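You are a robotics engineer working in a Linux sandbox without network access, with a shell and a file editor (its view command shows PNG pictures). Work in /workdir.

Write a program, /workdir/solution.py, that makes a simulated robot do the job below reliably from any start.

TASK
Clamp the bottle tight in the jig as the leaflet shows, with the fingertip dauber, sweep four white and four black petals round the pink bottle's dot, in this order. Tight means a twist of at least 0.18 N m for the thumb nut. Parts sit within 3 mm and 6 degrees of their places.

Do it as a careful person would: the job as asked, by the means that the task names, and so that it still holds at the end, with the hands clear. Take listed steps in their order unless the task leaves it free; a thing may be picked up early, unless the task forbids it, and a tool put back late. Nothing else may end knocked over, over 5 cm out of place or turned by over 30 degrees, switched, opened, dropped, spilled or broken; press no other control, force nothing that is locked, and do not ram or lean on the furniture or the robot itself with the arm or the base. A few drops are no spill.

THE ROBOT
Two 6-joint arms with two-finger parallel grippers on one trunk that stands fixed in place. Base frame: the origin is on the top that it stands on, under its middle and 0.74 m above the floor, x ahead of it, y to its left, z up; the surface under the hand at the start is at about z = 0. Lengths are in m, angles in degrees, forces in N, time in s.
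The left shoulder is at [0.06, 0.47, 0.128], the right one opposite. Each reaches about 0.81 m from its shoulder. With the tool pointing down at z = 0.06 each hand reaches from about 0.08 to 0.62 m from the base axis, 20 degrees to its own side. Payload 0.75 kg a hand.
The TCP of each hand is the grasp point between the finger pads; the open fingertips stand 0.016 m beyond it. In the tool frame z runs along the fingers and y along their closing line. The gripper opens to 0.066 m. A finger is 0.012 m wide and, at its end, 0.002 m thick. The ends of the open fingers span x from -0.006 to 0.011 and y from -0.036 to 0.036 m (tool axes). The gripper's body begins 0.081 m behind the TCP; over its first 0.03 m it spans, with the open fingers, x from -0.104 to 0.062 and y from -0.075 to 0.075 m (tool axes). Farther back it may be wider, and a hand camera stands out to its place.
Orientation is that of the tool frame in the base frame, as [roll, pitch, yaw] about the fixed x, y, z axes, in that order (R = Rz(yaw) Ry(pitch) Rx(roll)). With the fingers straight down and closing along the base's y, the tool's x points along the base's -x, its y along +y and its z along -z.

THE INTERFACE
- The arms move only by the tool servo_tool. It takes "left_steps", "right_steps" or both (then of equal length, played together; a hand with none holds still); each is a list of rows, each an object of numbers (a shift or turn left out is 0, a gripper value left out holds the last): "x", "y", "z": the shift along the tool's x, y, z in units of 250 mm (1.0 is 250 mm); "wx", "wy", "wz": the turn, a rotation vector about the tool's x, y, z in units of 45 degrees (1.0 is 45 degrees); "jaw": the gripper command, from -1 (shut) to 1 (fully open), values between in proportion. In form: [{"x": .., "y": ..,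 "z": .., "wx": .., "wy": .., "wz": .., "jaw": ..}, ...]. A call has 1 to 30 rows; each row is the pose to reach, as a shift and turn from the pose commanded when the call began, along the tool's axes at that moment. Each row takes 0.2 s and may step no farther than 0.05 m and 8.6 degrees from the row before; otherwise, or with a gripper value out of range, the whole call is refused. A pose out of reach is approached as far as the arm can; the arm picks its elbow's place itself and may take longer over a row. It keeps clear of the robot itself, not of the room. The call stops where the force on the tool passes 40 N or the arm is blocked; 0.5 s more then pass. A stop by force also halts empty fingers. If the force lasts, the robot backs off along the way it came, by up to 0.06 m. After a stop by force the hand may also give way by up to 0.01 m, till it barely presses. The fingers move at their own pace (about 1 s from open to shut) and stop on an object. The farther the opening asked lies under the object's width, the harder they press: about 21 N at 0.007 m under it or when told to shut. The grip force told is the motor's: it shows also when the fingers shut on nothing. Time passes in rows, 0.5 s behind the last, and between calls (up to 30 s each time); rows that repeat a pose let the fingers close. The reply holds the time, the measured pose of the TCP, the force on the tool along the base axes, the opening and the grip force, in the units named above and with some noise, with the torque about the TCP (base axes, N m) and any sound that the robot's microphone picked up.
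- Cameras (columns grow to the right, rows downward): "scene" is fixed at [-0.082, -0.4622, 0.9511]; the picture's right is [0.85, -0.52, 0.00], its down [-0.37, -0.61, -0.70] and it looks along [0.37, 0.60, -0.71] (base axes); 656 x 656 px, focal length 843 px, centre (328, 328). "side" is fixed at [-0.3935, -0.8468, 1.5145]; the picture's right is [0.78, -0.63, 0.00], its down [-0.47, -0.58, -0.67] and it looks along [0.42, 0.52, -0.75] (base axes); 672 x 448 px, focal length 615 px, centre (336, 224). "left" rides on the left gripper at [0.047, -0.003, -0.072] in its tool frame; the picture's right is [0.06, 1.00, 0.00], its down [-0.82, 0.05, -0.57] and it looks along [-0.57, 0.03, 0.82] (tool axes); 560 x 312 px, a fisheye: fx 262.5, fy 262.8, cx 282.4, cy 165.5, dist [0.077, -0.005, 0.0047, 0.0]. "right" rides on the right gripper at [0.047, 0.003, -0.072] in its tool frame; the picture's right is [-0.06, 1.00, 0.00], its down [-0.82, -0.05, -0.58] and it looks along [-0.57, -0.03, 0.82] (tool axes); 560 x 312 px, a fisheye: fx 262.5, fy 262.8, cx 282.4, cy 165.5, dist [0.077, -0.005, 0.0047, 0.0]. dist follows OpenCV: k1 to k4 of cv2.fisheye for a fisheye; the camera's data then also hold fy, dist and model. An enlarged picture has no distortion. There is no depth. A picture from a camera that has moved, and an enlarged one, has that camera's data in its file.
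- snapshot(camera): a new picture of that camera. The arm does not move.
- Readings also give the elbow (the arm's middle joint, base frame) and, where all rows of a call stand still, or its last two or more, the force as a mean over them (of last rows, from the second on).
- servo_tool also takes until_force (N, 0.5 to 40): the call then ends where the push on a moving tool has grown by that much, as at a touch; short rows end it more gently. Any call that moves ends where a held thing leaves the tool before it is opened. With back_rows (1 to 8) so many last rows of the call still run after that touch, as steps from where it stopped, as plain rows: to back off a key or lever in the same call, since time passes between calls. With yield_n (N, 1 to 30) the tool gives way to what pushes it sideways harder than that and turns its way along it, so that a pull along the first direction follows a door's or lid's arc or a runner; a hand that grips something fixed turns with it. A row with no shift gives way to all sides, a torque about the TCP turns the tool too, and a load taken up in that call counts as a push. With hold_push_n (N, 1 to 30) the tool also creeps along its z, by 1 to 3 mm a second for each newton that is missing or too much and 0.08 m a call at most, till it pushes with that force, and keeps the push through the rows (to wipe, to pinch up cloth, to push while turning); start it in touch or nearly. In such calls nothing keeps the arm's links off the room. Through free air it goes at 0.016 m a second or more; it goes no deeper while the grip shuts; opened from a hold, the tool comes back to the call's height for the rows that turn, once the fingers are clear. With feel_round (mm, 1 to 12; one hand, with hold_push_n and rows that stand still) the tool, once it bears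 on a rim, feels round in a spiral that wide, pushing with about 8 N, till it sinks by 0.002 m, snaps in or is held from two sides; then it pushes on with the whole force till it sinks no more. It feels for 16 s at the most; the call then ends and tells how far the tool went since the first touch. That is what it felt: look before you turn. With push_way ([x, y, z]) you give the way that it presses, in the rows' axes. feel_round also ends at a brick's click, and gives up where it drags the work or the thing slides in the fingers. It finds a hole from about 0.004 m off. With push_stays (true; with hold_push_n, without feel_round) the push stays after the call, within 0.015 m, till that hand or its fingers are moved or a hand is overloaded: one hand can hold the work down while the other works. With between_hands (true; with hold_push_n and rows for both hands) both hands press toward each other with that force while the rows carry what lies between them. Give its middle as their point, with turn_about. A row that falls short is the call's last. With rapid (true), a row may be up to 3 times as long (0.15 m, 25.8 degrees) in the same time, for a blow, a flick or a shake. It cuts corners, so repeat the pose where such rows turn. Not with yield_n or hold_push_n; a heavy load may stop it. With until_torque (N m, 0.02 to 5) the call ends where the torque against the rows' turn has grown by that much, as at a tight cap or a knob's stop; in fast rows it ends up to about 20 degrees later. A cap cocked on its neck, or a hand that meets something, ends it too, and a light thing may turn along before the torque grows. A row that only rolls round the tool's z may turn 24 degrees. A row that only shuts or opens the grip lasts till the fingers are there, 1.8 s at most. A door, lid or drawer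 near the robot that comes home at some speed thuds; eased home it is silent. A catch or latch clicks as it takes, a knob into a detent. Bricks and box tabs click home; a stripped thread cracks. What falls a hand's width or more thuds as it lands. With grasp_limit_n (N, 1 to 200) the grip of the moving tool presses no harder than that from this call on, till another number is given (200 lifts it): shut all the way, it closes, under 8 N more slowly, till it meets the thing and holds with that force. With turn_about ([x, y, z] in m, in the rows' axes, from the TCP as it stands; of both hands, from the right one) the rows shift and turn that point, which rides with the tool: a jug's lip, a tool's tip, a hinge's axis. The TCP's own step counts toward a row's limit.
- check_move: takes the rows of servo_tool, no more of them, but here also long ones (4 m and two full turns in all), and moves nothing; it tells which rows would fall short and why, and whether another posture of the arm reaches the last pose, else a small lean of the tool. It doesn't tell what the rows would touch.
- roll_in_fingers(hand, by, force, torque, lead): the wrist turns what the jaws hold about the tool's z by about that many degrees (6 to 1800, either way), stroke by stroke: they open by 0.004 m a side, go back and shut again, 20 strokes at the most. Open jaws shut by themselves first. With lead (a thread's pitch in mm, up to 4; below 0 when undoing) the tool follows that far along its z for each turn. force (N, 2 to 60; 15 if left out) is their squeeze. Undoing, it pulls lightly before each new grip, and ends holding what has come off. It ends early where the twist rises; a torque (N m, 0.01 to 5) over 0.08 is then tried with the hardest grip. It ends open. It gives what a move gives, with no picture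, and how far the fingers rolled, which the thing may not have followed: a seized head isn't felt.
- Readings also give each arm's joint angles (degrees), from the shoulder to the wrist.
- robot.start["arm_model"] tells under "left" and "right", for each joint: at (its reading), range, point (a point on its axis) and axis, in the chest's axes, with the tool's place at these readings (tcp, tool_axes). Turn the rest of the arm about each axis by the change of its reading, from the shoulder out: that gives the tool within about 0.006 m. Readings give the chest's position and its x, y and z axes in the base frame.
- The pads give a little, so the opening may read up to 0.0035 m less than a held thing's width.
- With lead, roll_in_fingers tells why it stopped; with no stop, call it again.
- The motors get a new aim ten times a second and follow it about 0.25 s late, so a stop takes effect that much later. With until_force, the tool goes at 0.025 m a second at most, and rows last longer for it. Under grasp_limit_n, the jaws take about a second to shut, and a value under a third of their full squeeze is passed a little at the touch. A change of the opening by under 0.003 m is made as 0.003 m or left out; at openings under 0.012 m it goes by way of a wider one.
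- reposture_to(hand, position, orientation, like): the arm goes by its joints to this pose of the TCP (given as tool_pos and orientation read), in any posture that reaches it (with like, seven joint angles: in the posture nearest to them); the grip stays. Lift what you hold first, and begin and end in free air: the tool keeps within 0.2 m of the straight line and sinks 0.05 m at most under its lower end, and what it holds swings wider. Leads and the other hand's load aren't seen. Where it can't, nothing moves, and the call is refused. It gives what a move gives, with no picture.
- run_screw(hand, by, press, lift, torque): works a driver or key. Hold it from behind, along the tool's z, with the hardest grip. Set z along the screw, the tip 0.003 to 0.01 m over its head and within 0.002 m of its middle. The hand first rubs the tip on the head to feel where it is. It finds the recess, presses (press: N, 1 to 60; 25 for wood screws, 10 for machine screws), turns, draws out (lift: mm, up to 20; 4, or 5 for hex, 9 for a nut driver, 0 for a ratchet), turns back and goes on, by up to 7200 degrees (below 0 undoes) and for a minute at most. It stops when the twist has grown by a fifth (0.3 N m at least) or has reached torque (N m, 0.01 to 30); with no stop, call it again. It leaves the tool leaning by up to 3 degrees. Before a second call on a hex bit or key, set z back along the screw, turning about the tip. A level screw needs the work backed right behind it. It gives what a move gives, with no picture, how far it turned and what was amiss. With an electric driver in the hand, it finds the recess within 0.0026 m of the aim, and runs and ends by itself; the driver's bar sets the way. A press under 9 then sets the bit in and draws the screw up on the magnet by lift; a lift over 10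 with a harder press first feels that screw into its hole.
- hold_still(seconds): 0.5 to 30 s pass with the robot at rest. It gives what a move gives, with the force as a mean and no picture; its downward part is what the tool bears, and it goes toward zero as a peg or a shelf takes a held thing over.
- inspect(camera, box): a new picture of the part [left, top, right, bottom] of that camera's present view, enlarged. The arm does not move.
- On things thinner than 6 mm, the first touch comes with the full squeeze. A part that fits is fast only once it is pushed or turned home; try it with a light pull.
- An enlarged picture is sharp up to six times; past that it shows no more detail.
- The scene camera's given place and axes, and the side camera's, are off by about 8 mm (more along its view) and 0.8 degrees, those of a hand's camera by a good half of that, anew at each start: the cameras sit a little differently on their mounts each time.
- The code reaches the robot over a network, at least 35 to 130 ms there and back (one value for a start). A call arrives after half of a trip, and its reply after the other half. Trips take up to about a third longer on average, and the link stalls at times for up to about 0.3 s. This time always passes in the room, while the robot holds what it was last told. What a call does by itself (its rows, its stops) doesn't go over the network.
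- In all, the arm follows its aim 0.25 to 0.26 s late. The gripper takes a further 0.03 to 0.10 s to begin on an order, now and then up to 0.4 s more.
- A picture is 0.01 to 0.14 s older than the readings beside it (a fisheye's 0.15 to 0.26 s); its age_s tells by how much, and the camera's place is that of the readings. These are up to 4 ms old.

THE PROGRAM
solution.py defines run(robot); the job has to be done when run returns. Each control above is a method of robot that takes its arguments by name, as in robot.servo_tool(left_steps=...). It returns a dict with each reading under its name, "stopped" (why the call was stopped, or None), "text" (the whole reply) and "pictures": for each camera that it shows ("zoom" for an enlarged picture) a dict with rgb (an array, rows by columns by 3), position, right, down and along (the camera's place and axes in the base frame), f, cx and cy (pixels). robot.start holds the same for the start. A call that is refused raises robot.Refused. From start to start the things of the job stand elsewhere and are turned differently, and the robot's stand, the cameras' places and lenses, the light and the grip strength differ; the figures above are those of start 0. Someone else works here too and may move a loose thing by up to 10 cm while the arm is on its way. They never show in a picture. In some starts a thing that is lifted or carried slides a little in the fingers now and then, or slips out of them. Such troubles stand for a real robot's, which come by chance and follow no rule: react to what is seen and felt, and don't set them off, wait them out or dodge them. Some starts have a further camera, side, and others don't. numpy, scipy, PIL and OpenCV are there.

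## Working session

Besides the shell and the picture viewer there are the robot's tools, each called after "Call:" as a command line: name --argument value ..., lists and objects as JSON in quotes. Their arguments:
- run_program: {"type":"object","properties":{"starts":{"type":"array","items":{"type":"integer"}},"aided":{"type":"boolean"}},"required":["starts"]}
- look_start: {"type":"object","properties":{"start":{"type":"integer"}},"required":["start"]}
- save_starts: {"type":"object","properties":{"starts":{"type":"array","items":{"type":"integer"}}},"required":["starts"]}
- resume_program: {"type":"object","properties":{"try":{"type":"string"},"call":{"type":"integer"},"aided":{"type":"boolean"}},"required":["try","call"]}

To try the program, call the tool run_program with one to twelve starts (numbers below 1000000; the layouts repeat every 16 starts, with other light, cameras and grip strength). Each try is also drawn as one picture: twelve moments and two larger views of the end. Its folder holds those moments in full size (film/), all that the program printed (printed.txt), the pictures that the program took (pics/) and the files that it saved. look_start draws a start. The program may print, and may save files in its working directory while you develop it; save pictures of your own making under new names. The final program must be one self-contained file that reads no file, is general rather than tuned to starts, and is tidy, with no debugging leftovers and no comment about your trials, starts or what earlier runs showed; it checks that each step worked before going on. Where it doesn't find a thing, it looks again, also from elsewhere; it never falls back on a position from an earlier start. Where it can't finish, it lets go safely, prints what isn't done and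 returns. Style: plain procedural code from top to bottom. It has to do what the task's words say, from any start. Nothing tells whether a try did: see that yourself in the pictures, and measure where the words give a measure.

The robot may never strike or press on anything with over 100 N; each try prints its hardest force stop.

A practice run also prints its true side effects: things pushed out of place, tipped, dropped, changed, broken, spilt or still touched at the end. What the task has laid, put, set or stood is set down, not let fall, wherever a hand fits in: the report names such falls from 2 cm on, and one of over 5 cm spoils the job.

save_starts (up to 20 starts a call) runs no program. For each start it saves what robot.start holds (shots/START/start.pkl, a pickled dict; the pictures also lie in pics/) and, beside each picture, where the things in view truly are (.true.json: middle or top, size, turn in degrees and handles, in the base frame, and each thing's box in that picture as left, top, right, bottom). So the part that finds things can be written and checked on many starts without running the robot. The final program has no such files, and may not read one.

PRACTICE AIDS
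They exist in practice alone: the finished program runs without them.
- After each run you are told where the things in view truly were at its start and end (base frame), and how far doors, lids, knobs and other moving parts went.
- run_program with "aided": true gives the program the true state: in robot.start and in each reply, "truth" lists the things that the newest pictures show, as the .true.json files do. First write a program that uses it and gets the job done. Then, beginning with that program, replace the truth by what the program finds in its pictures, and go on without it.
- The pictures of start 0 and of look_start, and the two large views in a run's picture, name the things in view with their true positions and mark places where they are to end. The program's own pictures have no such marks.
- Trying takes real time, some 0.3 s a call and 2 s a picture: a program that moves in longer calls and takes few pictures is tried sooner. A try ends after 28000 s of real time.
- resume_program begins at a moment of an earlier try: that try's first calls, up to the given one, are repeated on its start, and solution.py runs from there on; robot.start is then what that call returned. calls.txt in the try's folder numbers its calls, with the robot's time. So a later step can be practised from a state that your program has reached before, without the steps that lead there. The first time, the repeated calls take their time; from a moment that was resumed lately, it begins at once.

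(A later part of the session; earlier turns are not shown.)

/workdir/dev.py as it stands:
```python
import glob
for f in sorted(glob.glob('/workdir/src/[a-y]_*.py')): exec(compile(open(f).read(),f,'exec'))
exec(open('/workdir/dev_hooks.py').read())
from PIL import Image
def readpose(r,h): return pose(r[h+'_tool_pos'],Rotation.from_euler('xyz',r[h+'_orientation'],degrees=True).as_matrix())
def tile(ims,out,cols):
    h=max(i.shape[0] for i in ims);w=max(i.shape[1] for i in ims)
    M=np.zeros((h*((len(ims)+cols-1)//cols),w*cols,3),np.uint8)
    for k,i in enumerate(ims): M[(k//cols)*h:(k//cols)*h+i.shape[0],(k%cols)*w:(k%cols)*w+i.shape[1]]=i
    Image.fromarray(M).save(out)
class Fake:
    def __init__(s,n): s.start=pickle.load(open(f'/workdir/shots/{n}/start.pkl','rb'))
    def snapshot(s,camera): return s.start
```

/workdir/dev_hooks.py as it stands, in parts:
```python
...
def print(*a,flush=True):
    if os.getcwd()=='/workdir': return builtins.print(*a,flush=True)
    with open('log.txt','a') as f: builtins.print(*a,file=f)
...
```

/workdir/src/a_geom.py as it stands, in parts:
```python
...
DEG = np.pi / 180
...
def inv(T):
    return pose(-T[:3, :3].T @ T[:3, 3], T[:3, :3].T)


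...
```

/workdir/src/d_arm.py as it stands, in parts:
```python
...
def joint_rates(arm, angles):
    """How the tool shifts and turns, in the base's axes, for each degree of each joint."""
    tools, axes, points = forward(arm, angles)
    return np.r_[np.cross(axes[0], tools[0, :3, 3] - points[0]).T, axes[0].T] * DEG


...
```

View /tmp/m.png

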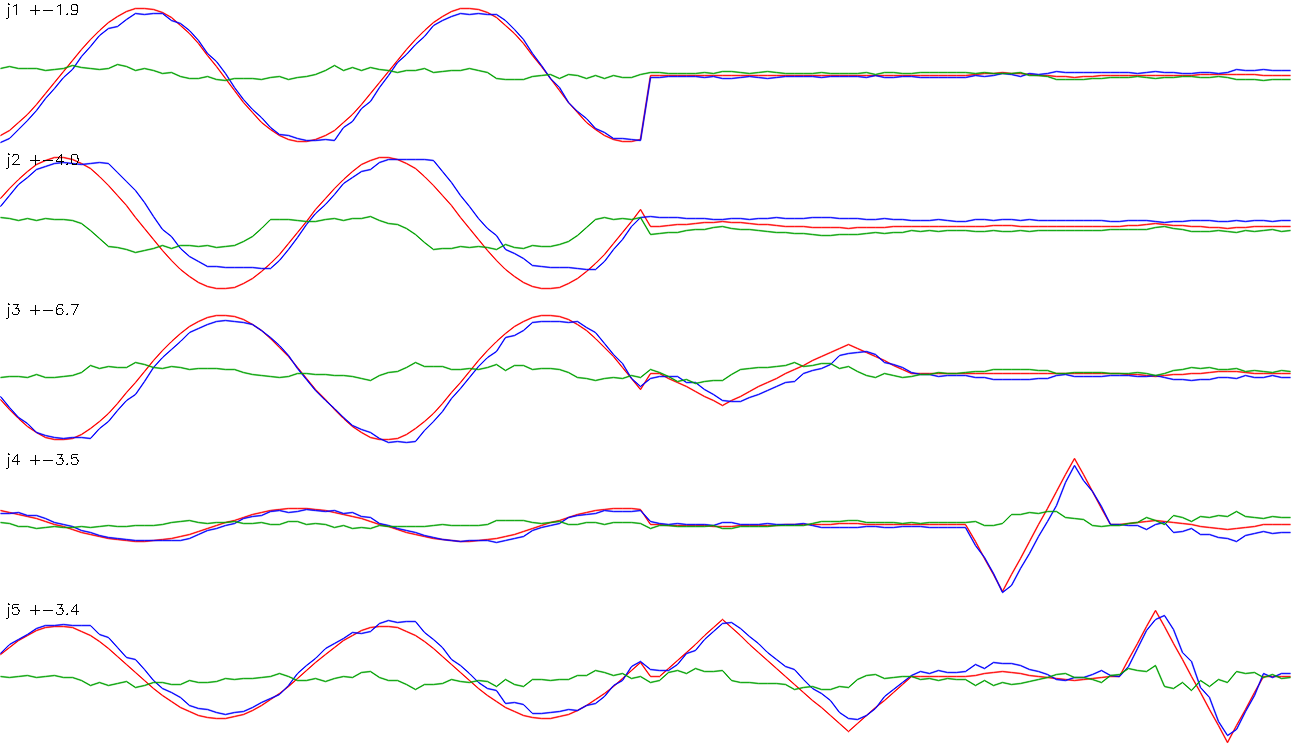

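```bash
cd /workdir; cat > /tmp/t2.py <<'EOF'
exec(open('/workdir/dev.py').read())
L,arm=pickle.load(open('/tmp/d.pkl','rb'))
E=np.array([l['qc']-l['qr'] for l in L]);f=np.array([l['f'] for l in L]);m=np.array([l['m'] for l in L])
X=np.c_[E[:,:5],np.ones(len(E))]
for nm,Y in(('f',f),('m',m)):
    A=np.linalg.lstsq(X,Y,rcond=None)[0];print(nm,'per deg\n',A.T,'res',(Y-X@A).std(0),'sd',Y.std(0))
Jq=joint_rates(arm,L[80]['qr'])/DEG;print('J pos\n',Jq[:3],L[80]['qr'])
for nm,P in(('3',np.linalg.inv(Jq[:3,:3]).T),('6',np.linalg.inv(Jq).T[:3]),('ls',np.linalg.pinv(Jq[:3].T))): print(nm,'\n',P)
c=L[:72]
for k in range(0,72,2): l=c[k];print(k*10,l['qc']-l['qr'],np.array(l['f']),np.array(l['m'])) if 34<=k else 0
EOF
python3 /tmp/t2.py
```

```text
f per deg
 [[  2.77  -4.54   5.8    0.81   5.    -2.41]
 [  5.07 -10.96  12.53   0.62  10.91  -5.1 ]
 [  3.44  -1.45   8.68   1.08   5.37  -2.8 ]] res [1.57 3.29 1.72] sd [4.18 9.51 3.88]
m per deg
 [[-0.11  0.08 -0.22 -0.12  0.15  0.16]
 [ 0.29 -0.02  0.16 -0.01  0.04 -0.04]
 [ 0.07  0.    0.04 -0.01  0.03 -0.01]] res [0.11 0.06 0.02] sd [0.2  0.1  0.03]
J pos
 [[-0.52  0.04 -0.06 -0.17 -0.08  0.  ]
 [ 0.21  0.09 -0.14  0.07 -0.17 -0.  ]
 [ 0.   -0.56 -0.38  0.01 -0.08 -0.  ]] [66.69 24.87 59.46  3.71 71.75  3.73]
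3 
 [[-1.64  1.18 -1.73]
 [ 0.71  2.9  -4.28]
 [ 0.   -1.26 -0.78]]
6 
 [[-1.92  1.73 -2.77  0.8   1.16 -1.93]
 [ 0.83  4.01 -6.42 -0.4   2.36  1.03]
 [ 0.    0.43 -4.04 -0.08  3.6   0.25]]
ls 
 [[-1.47  0.68 -0.79 -0.48 -1.05 -0.  ]
 [ 0.64  1.7  -1.95  0.25 -2.56 -0.  ]
 [-0.01 -1.28 -0.73  0.02 -0.06 -0.  ]]
340 [-0.03  0.21  0.16  0.03 -0.26 -0.06] [ -5.8 -12.2  -5.7] [ 0.17 -0.16 -0.03]
360 [ 0.12  0.31  0.07  0.03 -0.3   0.17] [ -5.7 -12.4  -4.7] [ 0.2  -0.11 -0.02]
380 [ 0.13  0.26 -0.07 -0.05 -0.1   0.13] [ -5.6 -12.2  -5.6] [ 0.23 -0.09  0.01]
400 [ 0.13  0.4  -0.35 -0.15  0.15  0.19] [ -5.5 -13.   -5.7] [ 0.25 -0.07  0.01]
420 [ 0.14  0.27 -0.05 -0.05 -0.13  0.14] [ -5.2 -13.1  -5.3] [ 0.26 -0.03 -0.02]
440 [ 0.07  0.04  0.33 -0.06 -0.28  0.16] [ -4.6 -10.2  -4.4] [ 0.21 -0.04 -0.02]
460 [ 0.14 -0.55  1.25 -0.09 -0.72  0.21] [2.  7.5 4.2] [-0.15  0.15  0.02]
480 [ 0.09 -1.47  0.81 -0.03 -0.47  0.2 ] [ 5.5 15.5  4.3] [-0.2   0.14  0.  ]
500 [ 0.14 -1.36  0.55 -0.01 -0.21  0.16] [ 6.6 15.9  3.9] [-0.21  0.18  0.04]
520 [ 0.2  -1.33  0.66 -0.04 -0.36  0.22] [ 5.8 15.   4.1] [-0.2   0.15  0.02]
540 [ 0.06 -1.31  0.72  0.04 -0.33  0.07] [ 6.1 15.1  3.9] [-0.18  0.14  0.02]
560 [-0.12 -1.15  0.44  0.22 -0.2  -0.16] [ 5.  15.3  3.8] [-0.27  0.07  0.02]
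580 [-0.13 -1.41  0.95  0.24 -0.55 -0.2 ] [ 6.4 14.4  3. ] [-0.23  0.01  0.01]
600 [-0.02 -1.28  0.61  0.1  -0.25 -0.02] [ 5.5 14.2  2.3] [-0.21  0.02 -0.04]
620 [-0.09 -1.17  0.52  0.18 -0.25 -0.2 ] [ 5.8 12.5  2.1] [-0.13 -0.04  0.  ]
640 [-0.03 -0.62 -0.26  0.05 -0.02 -0.07] [-0.4 -1.6 -3.9] [ 0.2  -0.13 -0.01]
660 [-0.02  0.35 -0.55  0.11  0.2  -0.05] [-5.5 -9.7 -5. ] [ 0.21 -0.1  -0.05]
680 [-0.03  0.33 -0.21  0.13 -0.02 -0.07] [ -6.8 -11.7  -4.8] [ 0.19 -0.16 -0.03]
700 [-0.07  0.3  -0.01  0.15 -0.19 -0.12] [ -5.8 -11.5  -5.4] [ 0.2  -0.13 -0.03]
```

```bash
cd /workdir; ls; wc -l src/*.py dev*.py tools/*.py build.sh; cat build.sh; cat dev_hooks.py
```

```text
__pycache__
build.sh
dev.py
dev_hooks.py
dev_vis.py
last.sh
mont.py
pics
runs
shots
solution.py
src
start0
tools
zs.py
   62 src/a_geom.py
  158 src/b_shapes.py
  256 src/c_vision.py
  194 src/d_arm.py
  142 src/e_plan.py
  112 src/f_look.py
   84 src/g_find.py
  282 src/h_handle.py
   82 src/i_nuts.py
   28 src/j_paint.py
   13 dev.py
   52 dev_hooks.py
    5 dev_vis.py
   21 tools/common.py
   19 tools/p2.py
   24 tools/p3.py
   13 tools/plantest.py
   54 tools/refine.py
    3 build.sh
 1604 total
#!/bin/bash
# build.sh main.py : development build
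cat src/[a-y]_*.py dev_hooks.py "$@" > solution.py && python3 -m py_compile solution.py

import pickle
np.set_printoptions(precision=2,suppress=True,linewidth=200)
RECORDS=[];KEPT=[0]
import builtins,os
def print(*a,flush=True):
    if os.getcwd()=='/workdir': return builtins.print(*a,flush=True)
    with open('log.txt','a') as f: builtins.print(*a,file=f)
def debug(*a): print(*a)
def show(v): return np.r_[v[:3]/MM,v[3:]/DEG]
def gap(A,B): return show(to_vector(inv(A)@B))
def draw(view,camera,things,blockers=(),scale=2,col=(255,0,0)):
    im=cv2.resize(view['rgb'],None,fx=scale,fy=scale,interpolation=cv2.INTER_CUBIC)
    for t in things:
        e=visible_edges(view,camera,t,list(things)+list(blockers))
        if not len(e): continue
        px,n=traces(view,inv(camera)@t['pose'],e)
        o,s=nearest_steps(view,px,n,2,t["shape"].get("tint"))
        for p,oo,ss in zip((px+0.5)*scale-0.5,o,s):
            cv2.circle(im,(int(round(p[0]*16)),int(round(p[1]*16))),12,(0,255,0) if abs(oo)<1.2 and ss>0.055 else col,-1,cv2.LINE_AA,4)
    return im
def keep(name,view,camera,things,blockers=()):
    KEPT[0]+=1
    cv2.imwrite('k%03d_%s.jpg'%(KEPT[0],name),draw(view,camera,things,blockers,2 if view.get('model')=='fisheye' else 1)[...,::-1])
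    print('   [k%03d]'%KEPT[0])
def record(name,arm,view,**more):
    RECORDS.append(dict(name=name,side=arm['side'],view={k:x for k,x in view.items() if k!='image'},tool=hand_pose(arm),mount=arm['mount'],angles=arm['angles'],read=arm['read'],opening=arm['opening'],errors=arm['errors'],**more))
def dump():
    pickle.dump(RECORDS,open('records.pkl','wb'))
class Counter:
    def __init__(s,r): s.r=r; s.n=0; s.start=r.start; s.Refused=r.Refused
    def __getattr__(s,k):
        f=getattr(s.r,k)
        def g(**kw):
            s.n+=1; return f(**kw)
        return g
def save_state(name,robot,**state):
    def strip(o):
        return {k:(None if k in('robot','reply') else v) for k,v in o.items()} if isinstance(o,dict) and 'robot' in o else o
    pickle.dump({'n':robot.n,**{k:strip(v) for k,v in state.items()}},open('state_%s.pkl'%name,'wb'))
    print('STATE',name,'after call',robot.n,flush=True)
def load_state(path,robot):
    st=pickle.load(open(path,'rb'));kinds={k['name']:k for k in(SADDLE,STOP,REST,BOTTLE,BAR,NUT)}
    robot.n=st.get('n',273)
    for v in st.values():
        if isinstance(v,dict) and 'robot' in v: v['robot']=robot;note(v,robot.hold_still(seconds=0.5))
    for p in st['room']['parts']:
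        p['kind']=kinds.get(p['kind']['name'],p['kind']);p['shape']=p['kind']['shape']
    return st
def refresh(room):
    room['jig']['shape']=jig_shape()
    for f in room['fixtures']+room['walls']: f['shape'].setdefault('tint',None)
```

```bash
cd /workdir; cat src/a_geom.py src/b_shapes.py
```

```text
from functools import cache
from heapq import heappop, heappush
from itertools import product

import cv2
import numpy as np
from scipy.optimize import least_squares
from scipy.spatial import ConvexHull
from scipy.spatial.transform import Rotation

MM = 0.001
DEG = np.pi / 180


# ---------------------------------------------------------------- poses (4 x 4 matrices)

def pose(p=(0, 0, 0), R=np.eye(3)):
    T = np.eye(4)
    T[:3, :3], T[:3, 3] = R, p
    return T


def shift(x=0.0, y=0.0, z=0.0):
    return pose((x, y, z))


def turn(axis, degrees):
    return pose(R=Rotation.from_euler(axis, degrees, degrees=True).as_matrix())


def inv(T):
    return pose(-T[:3, :3].T @ T[:3, 3], T[:3, :3].T)


def carry(T, points):
    return np.asarray(points) @ T[:3, :3].T + T[:3, 3]


def from_vector(v):
    return pose(v[:3], Rotation.from_rotvec(v[3:]).as_matrix())


def to_vector(T):
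    return np.r_[T[:3, 3], Rotation.from_matrix(T[:3, :3]).as_rotvec()]


def unit(v):
    return v / np.maximum(np.linalg.norm(v, axis=-1, keepdims=True), 1e-12)


def heading(T):
    return np.arctan2(T[1, 0], T[0, 0]) / DEG


def wrap(degrees, period=360):
    return (degrees + period / 2) % period - period / 2


def spread(mm, degrees):
    """Six standard deviations of a pose, from millimetres and degrees (one figure or three each)."""
    return np.r_[np.ones(3) * mm * MM, np.ones(3) * degrees * DEG]


# ---------------------------------------------------------------- shapes (built from millimetres)

def stroke(a, b, pitch=2.0):
    """Points along a straight edge, each with the edge's direction."""
    a, b = np.array(a, float), np.array(b, float)
    length = np.linalg.norm(b - a)
    trim = min(1.0 / length, 0.3)
    s = np.linspace(trim, 1 - trim, max(1, int(length / pitch)))[:, None]
    return np.c_[(a + s * (b - a)) * MM, np.tile((b - a) / length, (len(s), 1))]


def polygon(corners, pitch=2.0):
    return np.concatenate([stroke(a, b, pitch) for a, b in zip(corners, np.roll(corners, -1, 0))])


def rectangle(y, width, depth, z, pitch=2.0):
    return polygon([(a * width / 2, y + b * depth / 2, z) for a, b in ((1, 1), (-1, 1), (-1, -1), (1, -1))], pitch)


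def ring(x, y, z, radius, count=24):
    a = np.arange(count) * 2 * np.pi / count
    return np.c_[np.c_[x + radius * np.cos(a), y + radius * np.sin(a), z + 0 * a] * MM, -np.sin(a), np.cos(a), 0 * a]


def plate_edges(profile, thickness, smooth=()):
    """Edges of an upright plate with this (x, z) profile; smooth corners have no edge across."""
    half = thickness / 2
    faces = [polygon([(x, y, z) for x, z in profile]) for y in (half, -half)]
    return faces + [stroke((x, -half, z), (x, half, z), 1.0) for k, (x, z) in enumerate(profile) if k not in smooth]


def solid(points, grow=-0.25):
    """The points' convex hull: its face planes, moved outward by grow, and its corners."""
    hull = ConvexHull(np.array(points, float))
    planes = np.unique(np.round(hull.equations, 5), axis=0)
    return {"planes": np.c_[planes[:, :3], (planes[:, 3] - grow) * MM], "corners": hull.points[hull.vertices] * MM}


def block(xs, ys, zs, grow=-0.25):
    return solid([(x, y, z) for x in xs for y in ys for z in zs], grow)


def slab(profile, thickness):
    return solid([(x, y, z) for x, z in profile for y in (thickness / 2, -thickness / 2)])


def turned(origin, axis, profile, grow=-0.4):
    """The convex solid of a (length, radius) profile turned round an axis."""
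    u = np.array([0, 1.0, 0])
    v = np.cross(axis, u)
    return solid([np.array(origin) + s * np.array(axis) + r * (u * np.cos(a) + v * np.sin(a))
                  for s, r in profile for a in np.arange(12) * np.pi / 6], grow)


def lathe(origin, axis, profile, pitch=2.0):
    """Samples of a (length, radius) profile, from which a round part's contour is worked out."""
    lengths, radii = np.array(profile, float).T
    s = np.arange(lengths[0] + 0.5, lengths[-1], pitch)
    slope = np.interp(s + 0.5, lengths, radii) - np.interp(s - 0.5, lengths, radii)
    return np.array(origin) * MM, np.array(axis, float), s * MM, np.interp(s, lengths, radii) * MM, slope


def shape(edges, solids, lathes=(), tint=None):
    return {"edges": np.concatenate([np.zeros((0, 6))] + list(edges)), "solids": solids, "lathes": lathes, "tint": tint}


def skin(solids, pitch):
    """Points spread over the surface of solids, about pitch millimetres apart."""
    points = []
    for body in solids:
        for a, b, c in body["corners"][ConvexHull(body["corners"]).simplices]:
            count = int(max(np.linalg.norm(side) for side in (a - b, b - c, c - a)) / (pitch * MM)) + 2
            u, v = np.triu_indices(count)
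            points.append(a + np.outer(u, b - a) / (count - 1) + np.outer(count - 1 - v, c - a) / (count - 1))
    points = np.concatenate([body["corners"] for body in solids] + points)
    return points[np.unique(np.round(points / (0.8 * pitch * MM)), axis=0, return_index=True)[1]]


# ---------------------------------------------------------------- the things of the job

PLATE, SLOT_FLOOR, STUD_TOP = 18.0, 6.0, 123.0     # heights in the jig, whose y runs toward the bottle's neck
# A tint is a set of weights for the logarithms of red, green and blue, and the least sum that counts.
TEAL, RED = ((-1, 0.5, 0.5), 0.08), ((1, -1, 0), 0.42)
YELLOW, PINK = ((0.3, 0.7, -1), 0.58), ((0.3, -1, 0.7), 0.0)
STUDS = ((36, 90), (-36, 90))
SLOTS = ((-105, 81), (-15, 81), (-154, 51), (154, 51))
BOTTLE_PROFILE = ((-145, 22), (-142, 28), (-137, 31.3), (-130, 33.4), (-120, 35.1), (-100, 35.8), (-15, 35.8),
                  (-5, 35.4), (5, 33.6), (15, 30.1), (25, 26.3), (35, 23.3), (45, 21.5), (70, 19.3), (100, 16.4),
                  (117, 13.8), (145, 13.3))


def jig_shape():
    edges = [rectangle(0, 110, 350, PLATE, 4), rectangle(0, 110, 350, 0, 8)]
    edges += [rectangle(y, length, 13, PLATE) for y, length in SLOTS] + [ring(x, y, STUD_TOP, 3, 12) for x, y in STUDS]
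    studs = [turned((x, y, 0), (0, 0, 1), ((PLATE, 4), (STUD_TOP - 1, 4))) for x, y in STUDS]
    return shape(edges, [block((-55, 55), (-175, 175), (0, PLATE))] + studs,
                 [lathe((x, y, 0), (0, 0, 1), ((PLATE + 4, 4), (STUD_TOP - 2, 4))) for x, y in STUDS])


def saddle_shape():
    profile = [(-40, 0), (40, 0), (40, 45.5), (30, 45.5), (0, 15.5), (-30, 45.5), (-40, 45.5)]
    halves = [slab([(-side, 0), (40 * side, 0), (40 * side, 45.5), (30 * side, 45.5), (-side, 14.5)], 12)
              for side in (1, -1)]
    return shape(plate_edges(profile, 11.8), halves, tint=TEAL)


def stop_shape():
    arc = [(14 + 11 * np.cos(a), 67 + 11 * np.sin(a)) for a in np.linspace(0, np.pi / 2, 4)]
    profile = [(-25, 0), (25, 0)] + arc + [(-x, z) for x, z in arc[::-1]]
    corners = [lathe((x, 0, 67), (0, 1, 0), ((-5.5, 11), (5.5, 11)), 0.7) for x in (14, -14)]
    return shape(plate_edges(profile, 11.8, smooth=range(2, 10)), [slab(profile, 12)], corners, RED)


def rest_shape():
    profile = [(-48, 0), (48, 0), (48, 74), (20, 74), (20, 35.7), (-20, 35.7), (-20, 74), (-48, 74)]
    posts = [block((20 * side, 48 * side), (-10, 10), (0, 74)) for side in (1, -1)]
    return shape(plate_edges(profile, 19.8) + [ring(x, 0, 74, 4.8, 16) for x, _ in STUDS],
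                 posts + [block((-22, 22), (-10, 10), (0, 35.7))])


def bar_shape():
    profile = [(-48, 0), (48, 0), (48, 14), (-48, 14)]
    return shape(plate_edges(profile, 19.8) + [ring(x, 0, 14, 4.8, 16) for x, _ in STUDS], [slab(profile, 20)],
                 tint=YELLOW)


def nut_shape():
    return shape([ring(0, 0, 17, 13.3, 36), ring(0, 0, 17, 4.2, 16), ring(0, 0, 5.5, 13.7, 36)],
                 [turned((0, 0, 0), (0, 0, 1), ((0, 7), (5.5, 13.7), (16, 13.7), (17, 13.3)))],
                 [lathe((0, 0, 0), (0, 0, 1), ((5.5, 13.7), (16, 13.7)), 1.0)])


def bottle_shape():
    """The bottle lies with its middle at the origin and its neck toward -x."""
    pieces = [turned((0, 0, 0), (-1, 0, 0), BOTTLE_PROFILE[a:b], -0.8) for a, b in ((0, 10), (9, 12), (11, 17))]
    ends = [ring(0, 0, -s, r, 24)[:, [2, 0, 1, 5, 3, 4]] for s, r in ((-145, 22), (144, 12))]
    return shape(ends, pieces, [lathe((0, 0, 0), (-1, 0, 0), BOTTLE_PROFILE[:-1])], PINK)


def rack_shape():
    slots = ((-75, 83), (-25, 53), (25, 83), (75, 53))
    return shape([rectangle(0, 100, 200, 14, 3)] + [rectangle(y, length, 15, 14) for y, length in slots],
                 [block((-50, 50), (-100, 100), (0, 14))])


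def dauber_shape():
    """The dauber stands on its tip."""
    foam = [(6 - 6 * np.cos(a), 6 * np.sin(a)) for a in np.linspace(0.05, np.pi / 2, 8)] + [(12, 6)]
    profiles = (foam, ((12, 8), (89, 8), (92, 6)))
    return shape([ring(0, 0, 12, 8, 36)], [turned((0, 0, 0), (0, 0, 1), profile, -0.25) for profile in profiles],
                 [lathe((0, 0, 0), (0, 0, 1), profile, 1.0) for profile in profiles])


def holder_shape():
    uprights = [stroke((x, y, 0), (x, y, 34)) for x in (22.5, -22.5) for y in (22.5, -22.5)]
    return shape([rectangle(0, 45, 45, 34), rectangle(0, 45, 45, 0), ring(0, 0, 34, 9.1)] + uprights,
                 [block((-22.5, 22.5), (-22.5, 22.5), (0, 34))])
```

```bash
cd /workdir; cat src/c_vision.py src/d_arm.py
```

```text
# ---------------------------------------------------------------- pictures and edge fitting

def prepare(picture):
    """A picture's lens data, with a smoothed copy in which edges count by their contrast."""
    view = dict(picture)
    view["image"] = cv2.GaussianBlur(np.log(picture["rgb"].astype(np.float32) + 20), (0, 0), 0.7)
    view["told"] = pose(picture["position"],
                        Rotation.from_matrix(np.c_[picture["right"], picture["down"], picture["along"]]).as_matrix())
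    return view


def project(view, points):
    """Pixels of points given in the camera's frame."""
    x, y, z = points[..., 0], points[..., 1], points[..., 2]
    if view.get("model") == "fisheye":
        r = np.maximum(np.hypot(x, y), 1e-9)
        angle = np.minimum(np.arctan2(r, z), 1.5)
        scale = angle * np.polyval(np.r_[view["dist"][::-1], 1], angle ** 2) / r
    else:
        scale = 1 / np.maximum(z, 1e-3)
    return np.stack([view["cx"] + view["f"] * x * scale, view["cy"] + view.get("fy", view["f"]) * y * scale], -1)


def rays(view, pixels):
    """Unit directions of pixels in the camera's frame."""
    xy = (np.asarray(pixels, float) - [view["cx"], view["cy"]]) / [view["f"], view.get("fy", view["f"])]
    if view.get("model") != "fisheye":
        return unit(np.concatenate([xy, np.ones_like(xy[..., :1])], -1))
    table = np.linspace(0, 1.5, 300)
    angle = np.interp(np.linalg.norm(xy, axis=-1, keepdims=True),
                      table * np.polyval(np.r_[view["dist"][::-1], 1], table ** 2), table)
    return np.concatenate([unit(xy) * np.sin(angle), np.cos(angle)], -1)


def on_level(view, camera, pixels, z):
    """Where the rays through these pixels meet the level plane at height z."""
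    ways = rays(view, pixels) @ camera[:3, :3].T
    return camera[:3, 3] + ways * (z - camera[2, 3]) / np.minimum(ways[..., 2:], -1e-3)


def in_frame(view, pixels, margin=3):
    rows, columns = view["rgb"].shape[:2]
    return ((pixels >= margin) & (pixels <= [columns - 1 - margin, rows - 1 - margin])).all(-1)


def sample(image, pixels):
    flat = pixels.reshape(len(pixels), -1, 2).astype(np.float32)
    values = cv2.remap(image, flat, None, cv2.INTER_LINEAR, borderMode=cv2.BORDER_REPLICATE)
    return values.reshape(pixels.shape[:-1] + image.shape[2:])


def hidden(eye, points, things):
    """Which points lie behind a solid of these things, seen from the eye."""
    covered = np.zeros(len(points), bool)
    for thing in things:
        back = inv(thing["pose"])
        start, ends = carry(back, eye), carry(back, points)
        for body in thing["shape"]["solids"]:
            planes = body["planes"]
            gap = planes[:, :3] @ start + planes[:, 3]
            rate = (ends - start) @ planes[:, :3].T
            crossing = -gap / np.where(np.abs(rate) < 1e-12, 1e-12, rate)
            enter = np.where(rate < 0, crossing, 0).max(1)
            leave = np.where(rate >= 0, crossing, 1).min(1)
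            covered |= enter < leave
    return covered


def outline(thing, eye):
    """Points and directions, in the thing's frame, of its edges and of its round parts' contours."""
    eye = carry(inv(thing["pose"]), eye)
    rows = [thing["shape"]["edges"]]
    for origin, axis, s, r, slope in thing["shape"]["lathes"]:
        along = (eye - origin) @ axis
        across = eye - origin - along * axis
        toward, aside = unit(across), np.cross(axis, unit(across))
        cosine = (r + slope * (along - s)) / max(np.linalg.norm(across), 1e-6)
        seen = np.abs(cosine) < 0.95
        for side in (1, -1):
            out = np.outer(cosine[seen], toward) + side * np.outer(np.sqrt(1 - cosine[seen] ** 2), aside)
            points = origin + np.outer(s[seen], axis) + r[seen, None] * out
            rows.append(np.c_[points, unit(np.cross(out - np.outer(slope[seen], axis), eye - points))])
    return np.concatenate(rows)


def traces(view, relative, edges):
    """Pixels and unit normals of edge points; relative is their thing's pose in the camera's frame."""
    points = carry(relative, edges[:, :3])
    pixels = project(view, points)
    along = project(view, points + 1e-4 * edges[:, 3:] @ relative[:3, :3].T) - pixels
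    return pixels, unit(along[:, ::-1] * [1, -1])


def visible_edges(view, camera, thing, blockers):
    edges = outline(thing, camera[:3, 3])
    points = carry(thing["pose"], edges[:, :3])
    sight = unit(points - camera[:3, 3])
    keep = in_frame(view, project(view, carry(inv(camera), points))) & (sight @ camera[:3, 2] > 0.3)
    keep &= np.abs((sight * (edges[:, 3:] @ thing["pose"][:3, :3].T)).sum(1)) < 0.995
    edges, points = edges[keep], points[keep]
    return edges[~hidden(camera[:3, 3], points, [thing] + [b for b in blockers if b is not thing])]


def tinted(colours, tint):
    """How surely, from 0 to 1, these logarithmic colours are of a tint."""
    return np.clip(0.5 + (colours @ np.float32(tint[0]) - tint[1]) / 0.12, 0, 1)


def nearest_steps(view, pixels, normals, reach, tint=None):
    """For each point, the distance along its normal to the likeliest colour step, and its strength.

    With a tint, steps that have it on one side are preferred.
    """
    offsets = np.arange(-reach - 1.5, reach + 1.6, 0.5)
    tangents = normals[:, ::-1] * [1, -1]
    lines = pixels[:, None] + offsets[:, None] * normals[:, None]
    profile = sum(sample(view["image"], lines + k * tangents[:, None]) for k in (-2, -1, 0, 1, 2)) / 5
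    slope = np.linalg.norm(profile[:, 4:] - profile[:, :-4], axis=-1)
    middle, before, after = slope[:, 1:-1], slope[:, :-2], slope[:, 2:]
    places = offsets[3:-3] + 0.25 * (after - before) / np.maximum(2 * middle - before - after, 1e-6)
    peaks = (middle >= before) & (middle > after)
    merit = np.where(peaks, np.sqrt(np.minimum(middle, 0.8)) * np.exp(-0.5 * (offsets[3:-3] / (0.8 * reach)) ** 2), 0)
    if tint:
        own = tinted(profile, tint)
        merit *= 0.25 + 0.75 * np.maximum(own[:, :-6], own[:, 6:])
    best = merit.argmax(1)[:, None]
    strength = np.take_along_axis(np.where(peaks, middle, 0), best, 1)[:, 0]
    return np.where(strength > 0, np.take_along_axis(places, best, 1)[:, 0], 0), strength


def edge_rates(view, relative, edges, normals):
    """How far the edge points move along their normals as their thing shifts and turns in its own frame."""
    points = carry(relative, edges[:, :3])
    base = project(view, points)
    push = np.stack([((project(view, points + 1e-5 * axis) - base) * normals).sum(1) / 1e-5
                     for axis in relative[:3, :3].T], 1)
    return np.c_[push, np.cross(edges[:, :3], push)]


def transfer(T):
    """Carries a small shift and turn from the frame at T to the frame that T is given in."""
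    A = np.zeros((6, 6))
    A[:3, :3] = A[3:, 3:] = T[:3, :3]
    A[:3, 3:] = np.cross(T[:3, 3], T[:3, :3].T).T
    return A


def fit(views, camera, things, blockers=(), doubt=None, reaches=(8, 5, 3, 2, 2)):
    """Moves the camera and the things until the things' edges lie on the pictures' colour steps.

    The views share one camera. doubt is the covariance of its pose (None: it is fixed); a thing's
    "spread" tells how far it may be from its "guess". Each thing gets a new "pose", its "match"
    (the share of its edges that were found) and their "count". Returns the camera's pose.
    """
    first, size = camera, 6 * (len(things) + 1)
    finest = min(view["f"] for view in views)
    for reach in reaches:
        found = []
        for view in views:
            span = min(reach * (view["f"] / finest if reach > 2 else 1), 30)
            for k, thing in enumerate(things):
                edges = visible_edges(view, camera, thing, list(things) + list(blockers))
                if len(edges):
                    pixels, normals = traces(view, inv(camera) @ thing["pose"], edges)
                    offsets, strength = nearest_steps(view, pixels, normals, span, thing["shape"]["tint"])
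                    crowding = np.minimum(1, view["f"] / 400) if len(views) > 1 else 1
                    found.append((view, k, edges, normals, pixels + offsets[:, None] * normals,
                                  crowding * np.clip((strength - 0.04) / 0.15, 0, 1), span))
        for _ in range(3):
            H, g = np.zeros((size, size)), np.zeros(size)
            H[:6, :6] = np.linalg.inv(np.eye(6) * 1e-14 + (0 if doubt is None else doubt))
            g[:6] = -H[:6, :6] @ to_vector(inv(first) @ camera)
            for k, thing in enumerate(things):
                own = slice(6 * k + 6, 6 * k + 12)
                H[own, own] = np.diag(1 / (thing["spread"] ** 2 + 1e-14))
                g[own] = -H[own, own] @ to_vector(inv(thing["guess"]) @ thing["pose"])
                thing["count"], thing["hits"] = 0, 0
            for view, k, edges, normals, targets, trust, span in found:
                relative = inv(camera) @ things[k]["pose"]
                miss = ((targets - project(view, carry(relative, edges[:, :3]))) * normals).sum(1)
                scale = max(0.35 * span, 0.7)
                weight = trust / (1 + (miss / scale) ** 2) ** 2 / (2 * scale) ** 2
                J = np.zeros((len(edges), size))
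                J[:, 6 * k + 6:6 * k + 12] = edge_rates(view, relative, edges, normals)
                J[:, :6] = -J[:, 6 * k + 6:6 * k + 12] @ transfer(inv(relative))
                H += J.T @ (J * weight[:, None])
                g += J.T @ (weight * miss)
                things[k]["count"] += len(edges)
                things[k]["hits"] += ((trust > 0.1) & (np.abs(miss) < 1.2 + 0.0008 * view["f"])).sum()
            step = np.linalg.solve(H, g)
            camera = camera @ from_vector(step[:6])
            for k, thing in enumerate(things):
                thing["pose"] = thing["pose"] @ from_vector(step[6 * k + 6:6 * k + 12])
    for thing in things:
        thing["match"] = thing["hits"] / max(thing["count"], 1)
    views[0]["doubt"] = np.linalg.inv(H)[:6, :6]
    return camera


def edge_maps(view, slack):
    """For eight edge directions, how strong an edge of that direction lies within slack pixels."""
    dx, dy = (cv2.Sobel(view["image"], cv2.CV_32F, *order) / 4 for order in ((1, 0), (0, 1)))
    total = np.sqrt((dx ** 2 + dy ** 2).sum(-1)) + 1e-6
    disc = cv2.getStructuringElement(cv2.MORPH_ELLIPSE, (2 * slack + 1, 2 * slack + 1))
    maps = []
    for angle in np.arange(8) * np.pi / 8:
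        part = np.linalg.norm(dx * np.cos(angle) + dy * np.sin(angle), axis=-1) / total
        strength = (np.clip((total - 0.06) / 0.25, 0, 1) * part ** 10).astype(np.float32)
        maps.append(cv2.GaussianBlur(cv2.dilate(strength, disc), (0, 0), 0.5 * slack + 0.3))
    return np.stack(maps)


def agreement(view, maps, relatives, edges):
    """Mean edge strength under a thing's edges, for many poses of it in the camera's frame."""
    points = np.einsum("kij,nj->kni", relatives[:, :3, :3], edges[:, :3]) + relatives[:, None, :3, 3]
    pixels = project(view, points)
    along = project(view, points + 1e-3 * np.einsum("kij,nj->kni", relatives[:, :3, :3], edges[:, 3:])) - pixels
    bins = np.round(np.arctan2(-along[..., 0], along[..., 1]) * 8 / np.pi).astype(int) % 8
    inside = in_frame(view, pixels, 1)
    u, v = np.round(np.where(inside[..., None], pixels, 0)).astype(int).transpose(2, 0, 1)
    return np.where(inside, maps[bins, v, u], 0.15).mean(1)


def scatter(T, covariance, count, rng):
    """Poses drawn at random round T, with this covariance in T's own frame."""
    steps = rng.multivariate_normal(np.zeros(6), covariance, count, method="eigh")
    moves = np.tile(np.eye(4), (count, 1, 1))
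    moves[:, :3, :3], moves[:, :3, 3] = Rotation.from_rotvec(steps[:, 3:]).as_matrix(), steps[:, :3]
    return T @ moves


def search(view, camera, thing, blockers, covariance, count=2500):
    """The pose of a thing that suits the picture's edges best, within a covariance round its pose."""
    edges = visible_edges(view, camera, thing, blockers)
    if len(edges) < 10:
        return thing["pose"]
    edges = edges[::1 + len(edges) // 160]
    rng = np.random.default_rng(0)
    first = inv(camera) @ thing["pose"]
    precision = np.linalg.inv(covariance + np.eye(6) * 1e-10)
    seeds = first[None]
    for slack, narrowing in ((5, 1.1), (3, 0.35), (2, 0.15), (1, 0.06)):
        tries = np.concatenate([seeds] + [scatter(T, covariance * narrowing ** 2, count // len(seeds), rng)
                                          for T in seeds])
        away = inv(first) @ tries
        away = np.c_[away[:, :3, 3], Rotation.from_matrix(away[:, :3, :3]).as_rotvec()]
        merit = agreement(view, edge_maps(view, slack), tries, edges) - 0.002 * ((away @ precision) * away).sum(1)
        seeds = tries[np.argsort(-merit)[:12]]
    return camera @ seeds[0]


def placed(shape, T, mm=0.0, degrees=0.0):
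    """A thing of this shape, believed to be at T within so many millimetres and degrees."""
    return {"shape": shape, "pose": T, "guess": T, "spread": spread(np.array(mm), np.array(degrees))}


# ---------------------------------------------------------------- the arms

JOINTS = [0, 1, 3, 4, 5, 6]            # the third of the seven readings belongs to no joint
DOWN = pose(R=np.diag([-1.0, 1.0, -1.0]))
FULL_OPENING = 66.0
WRIST_REACH = 0.597                    # from the shoulder, with the elbow still a little bent
TIPS = shift(3.9 * MM, 0, 15.5 * MM)   # the point between the fingertips, in the tool's frame
# What is unknown about an arm: six joint offsets (degrees), the sag of shoulder, elbow and
# wrist (degrees per N m), and the place of its foot beside the jig (mm).
ERROR_SPREAD = np.r_[2.0, 2.0, 2.0, 3.0, 3.0, 3.0, 0.2, 0.4, 1.0, 1.0, 20.0, 20.0, 1.0]


class Failed(Exception):
    """A step of the job could not be done."""


def new_arm(robot, side):
    first = robot.start
    arm = {"robot": robot, "side": side, "model": first["arm_model"][side], "errors": np.zeros(len(ERROR_SPREAD)),
           "error_doubt": np.diag(ERROR_SPREAD ** 2), "sightings": [], "fix": np.zeros(6), "load": None,
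           "chest": pose(first["chest position"], np.array(first["chest axes"]).T)}
    note(arm, first)
    arm["mount"] = inv(arm["read"]) @ prepare(first["pictures"][side])["told"]
    arm["home"] = arm["angles"]
    arm["foot"] = carry(arm["chest"], arm["model"]["point"][0]) * [1, 1, 0]
    return arm


def note(arm, reply):
    side = arm["side"]
    arm["reply"] = reply
    arm["read"] = pose(reply[side + "_tool_pos"],
                       Rotation.from_euler("xyz", reply[side + "_orientation"], degrees=True).as_matrix())
    arm["angles"] = np.array(reply[side + "_joint angles"])[JOINTS]
    arm["opening"] = reply[side + "_opening"] / MM
    arm["force"] = np.array(reply.get(side + "_mean force", reply[side + "_force"]))
    return reply


def forward(arm, angles):
    """Tool poses, joint axes and points on them, for rows of six joint angles."""
    model, angles = arm["model"], np.atleast_2d(angles)
    T = np.tile(arm["chest"], (len(angles), 1, 1))
    axes, points = [], []
    for column, k in enumerate(JOINTS):
        axis, point = unit(np.array(model["axis"][k])), np.array(model["point"][k])
        axes.append(T[:, :3, :3] @ axis)
        points.append(T[:, :3, :3] @ point + T[:, :3, 3])
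        step = np.tile(np.eye(4), (len(angles), 1, 1))
        step[:, :3, :3] = Rotation.from_rotvec(np.outer(angles[:, column] - model["at"][k], axis) * DEG).as_matrix()
        step[:, :3, 3] = point - step[:, :3, :3] @ point
        T = T @ step
    tool = pose(model["tcp"], Rotation.from_matrix(np.array(model["tool_axes"]).T).as_matrix())
    return T @ tool, np.stack(axes, 1), np.stack(points, 1)


def warp(arm, angles, errors):
    """Transforms from the tool's pose as read to its true pose, for rows of joint angles."""
    tools, axes, points = forward(arm, angles)
    hand = tools[:, :3, :3] @ [-0.015, 0, -0.11] + tools[:, :3, 3]
    masses = ((0.8, (points[:, 1] + points[:, 2]) / 2, 1), (0.9, (points[:, 2] + points[:, 4]) / 2, 2), (0.75, hand, 4))
    bent = np.atleast_2d(angles) + errors[:6]
    for joint, sag in zip((1, 2, 3, 4), errors[6:10]):
        for mass, middle, last in masses:
            if joint <= last:
                bent[:, joint] += sag * (np.cross(middle - points[:, joint], [0, 0, -9.8 * mass]) * axes[:, joint]).sum(1)
    return pose(errors[10:] * MM) @ forward(arm, bent)[0] @ np.linalg.inv(tools)


def true_pose(arm, angles):
    return warp(arm, angles, arm["errors"])[0] @ forward(arm, angles)[0][0]


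def hand_pose(arm):
    """Where the tool truly is: the reading, corrected by the calibration and by the last look."""
    T = warp(arm, arm["angles"], arm["errors"])[0] @ arm["read"]
    return pose(T[:3, 3] + arm["fix"][:3], Rotation.from_rotvec(arm["fix"][3:]).as_matrix() @ T[:3, :3])


def correct(arm, true):
    """Takes over a true pose of the tool that was seen in a picture."""
    T = warp(arm, arm["angles"], arm["errors"])[0] @ arm["read"]
    arm["fix"] = np.r_[true[:3, 3] - T[:3, 3], to_vector(true @ inv(T))[3:]]


def pose_doubt(arm):
    """Covariance of the tool's true pose, in its own frame."""
    base = warp(arm, arm["angles"], arm["errors"])[0] @ arm["read"]
    rates = np.stack([to_vector(inv(base) @ warp(arm, arm["angles"], arm["errors"] + 0.01 * step)[0] @ arm["read"])
                      for step in np.eye(len(ERROR_SPREAD))], 1) / 0.01
    return rates @ arm["error_doubt"] @ rates.T + np.diag(spread(1.0, 0.3) ** 2)


def calibrate(arm):
    """Fits the arm's errors to all the tool poses that were seen against the jig."""
    angles, reads, trues, weights = (np.array(column) for column in zip(*arm["sightings"]))

    def misses(errors):
        gaps = np.linalg.inv(trues) @ warp(arm, angles, errors) @ reads
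        gaps = np.c_[gaps[:, :3, 3], Rotation.from_matrix(gaps[:, :3, :3]).as_rotvec()]
        return np.r_[np.einsum("kij,kj->ki", weights, gaps).ravel(), errors / ERROR_SPREAD]

    result = least_squares(misses, arm["errors"], loss="soft_l1", f_scale=2.0)
    arm["errors"], arm["error_doubt"] = result.x, np.linalg.inv(result.jac.T @ result.jac)


def joint_rates(arm, angles):
    """How the tool shifts and turns, in the base's axes, for each degree of each joint."""
    tools, axes, points = forward(arm, angles)
    return np.r_[np.cross(axes[0], tools[0, :3, 3] - points[0]).T, axes[0].T] * DEG


def in_range(arm, angles):
    """Which rows of joint angles are well within the joints' ranges and the arm's reach."""
    low, high = np.array(arm["model"]["range"])[JOINTS].T
    points = forward(arm, angles)[2]
    inside = ((angles > low + 3) & (angles < high - 3)).all(-1)
    return inside & (np.linalg.norm(points[:, 4] - points[:, 1], axis=1) < WRIST_REACH)


def angles_for(arm, target):
    """Joint angles that put the tool at a true pose with the elbow up, or None if it is out of reach."""
    bearing = np.arctan2(*(target[:3, 3] - 0.19 * target[:3, 2] - arm["foot"])[1::-1]) / DEG
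    angles = np.array([arm["model"]["axis"][0][2] * bearing, 10.0, 100.0, 0.0, 70.0, 0.0])
    tools, axes, _ = forward(arm, angles)
    angles[5] = wrap(heading(inv(tools[0]) @ target) * np.sign(axes[0, 5] @ tools[0, :3, 2]))
    for _ in range(20):
        tool = true_pose(arm, angles)
        gap = np.r_[target[:3, 3] - tool[:3, 3], to_vector(target @ inv(tool))[3:]]
        if np.abs(gap).max() < 1e-4:
            angles[5] = wrap(angles[5])
            return angles if in_range(arm, angles)[0] else None
        rates = joint_rates(arm, angles)
        step = np.linalg.solve(rates.T @ rates + 1e-9 * np.eye(6), rates.T @ gap)
        angles = angles + step * min(1, 25 / np.abs(step).max())
    return None


def row(step, jaw=None):
    values = dict(zip(("x", "y", "z", "wx", "wy", "wz"), map(float, np.r_[step[:3] / 0.25, step[3:] / DEG / 45])))
    return values if jaw is None else {**values, "jaw": jaw}


def play(arm, rows, **options):
    """Plays rows. Unless options ask for a stop, a stop means that the hand has met or lost something."""
    reply = note(arm, arm["robot"].servo_tool(**{arm["side"] + "_steps": rows}, **options))
    if reply["stopped"] and not options:
        raise Failed("the %s arm %s" % (arm["side"], reply["stopped"].split(";")[0]))
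    return reply


def follow(arm, path, rest=1, **options):
    """Plays tool poses, given relative to the present one, in as few calls as they need."""
    path, origin = list(path) + [path[-1]] * rest, np.eye(4)
    for first in range(0, len(path), 30):
        reply = play(arm, [row(to_vector(inv(origin) @ T)) for T in path[first:first + 30]], **options)
        origin = path[first:first + 30][-1]
        if reply["stopped"]:
            break
    return reply


def eased(step, pace=20.0, spin=6.0):
    """Shares of a step, row by row, that start and end gently: pace mm and spin degrees a row at most."""
    count = int(np.ceil(1.3 * max(np.linalg.norm(step[:3]) / MM / pace, np.linalg.norm(step[3:]) / DEG / spin, 0.1)))
    s = np.arange(1, count + 1) / count
    return s - 0.3 * np.sin(2 * np.pi * s) / (2 * np.pi)


def glide(arm, target, pace=20.0, rest=1, **options):
    """A straight move to a true pose near by."""
    step = to_vector(inv(hand_pose(arm)) @ target)
    return follow(arm, [from_vector(step * s) for s in eased(step, pace)], rest, **options)


def settle(arm, target, mm=(1.0, 1.0, 2.0), degrees=0.7, tries=12, point=np.eye(4)):
    """Nudges a point that rides with the tool to a true pose; the joints stick, so it takes many small steps."""
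    for count in range(tries + 1):
        now = hand_pose(arm) @ point
        gap = np.r_[target[:3, 3] - now[:3, 3], to_vector(target @ inv(now))[3:]]
        if (np.abs(to_vector(inv(target) @ now)) <= spread(np.array(mm), np.array(degrees))).all():
            return True
        if count < tries:
            gap *= np.r_[0.55, 0.55, 0.8, 0.5, 0.5, 0.5] if count else 0.8
            aim = pose(now[:3, 3] + gap[:3], Rotation.from_rotvec(gap[3:]).as_matrix() @ now[:3, :3])
            glide(arm, aim @ inv(point), rest=0)
    return False


def set_opening(arm, millimetres, rows=1, **options):
    jaw = float(np.clip(2 * millimetres / FULL_OPENING - 1, -1, 1))
    return play(arm, [{"jaw": jaw}] * rows, **options)
```

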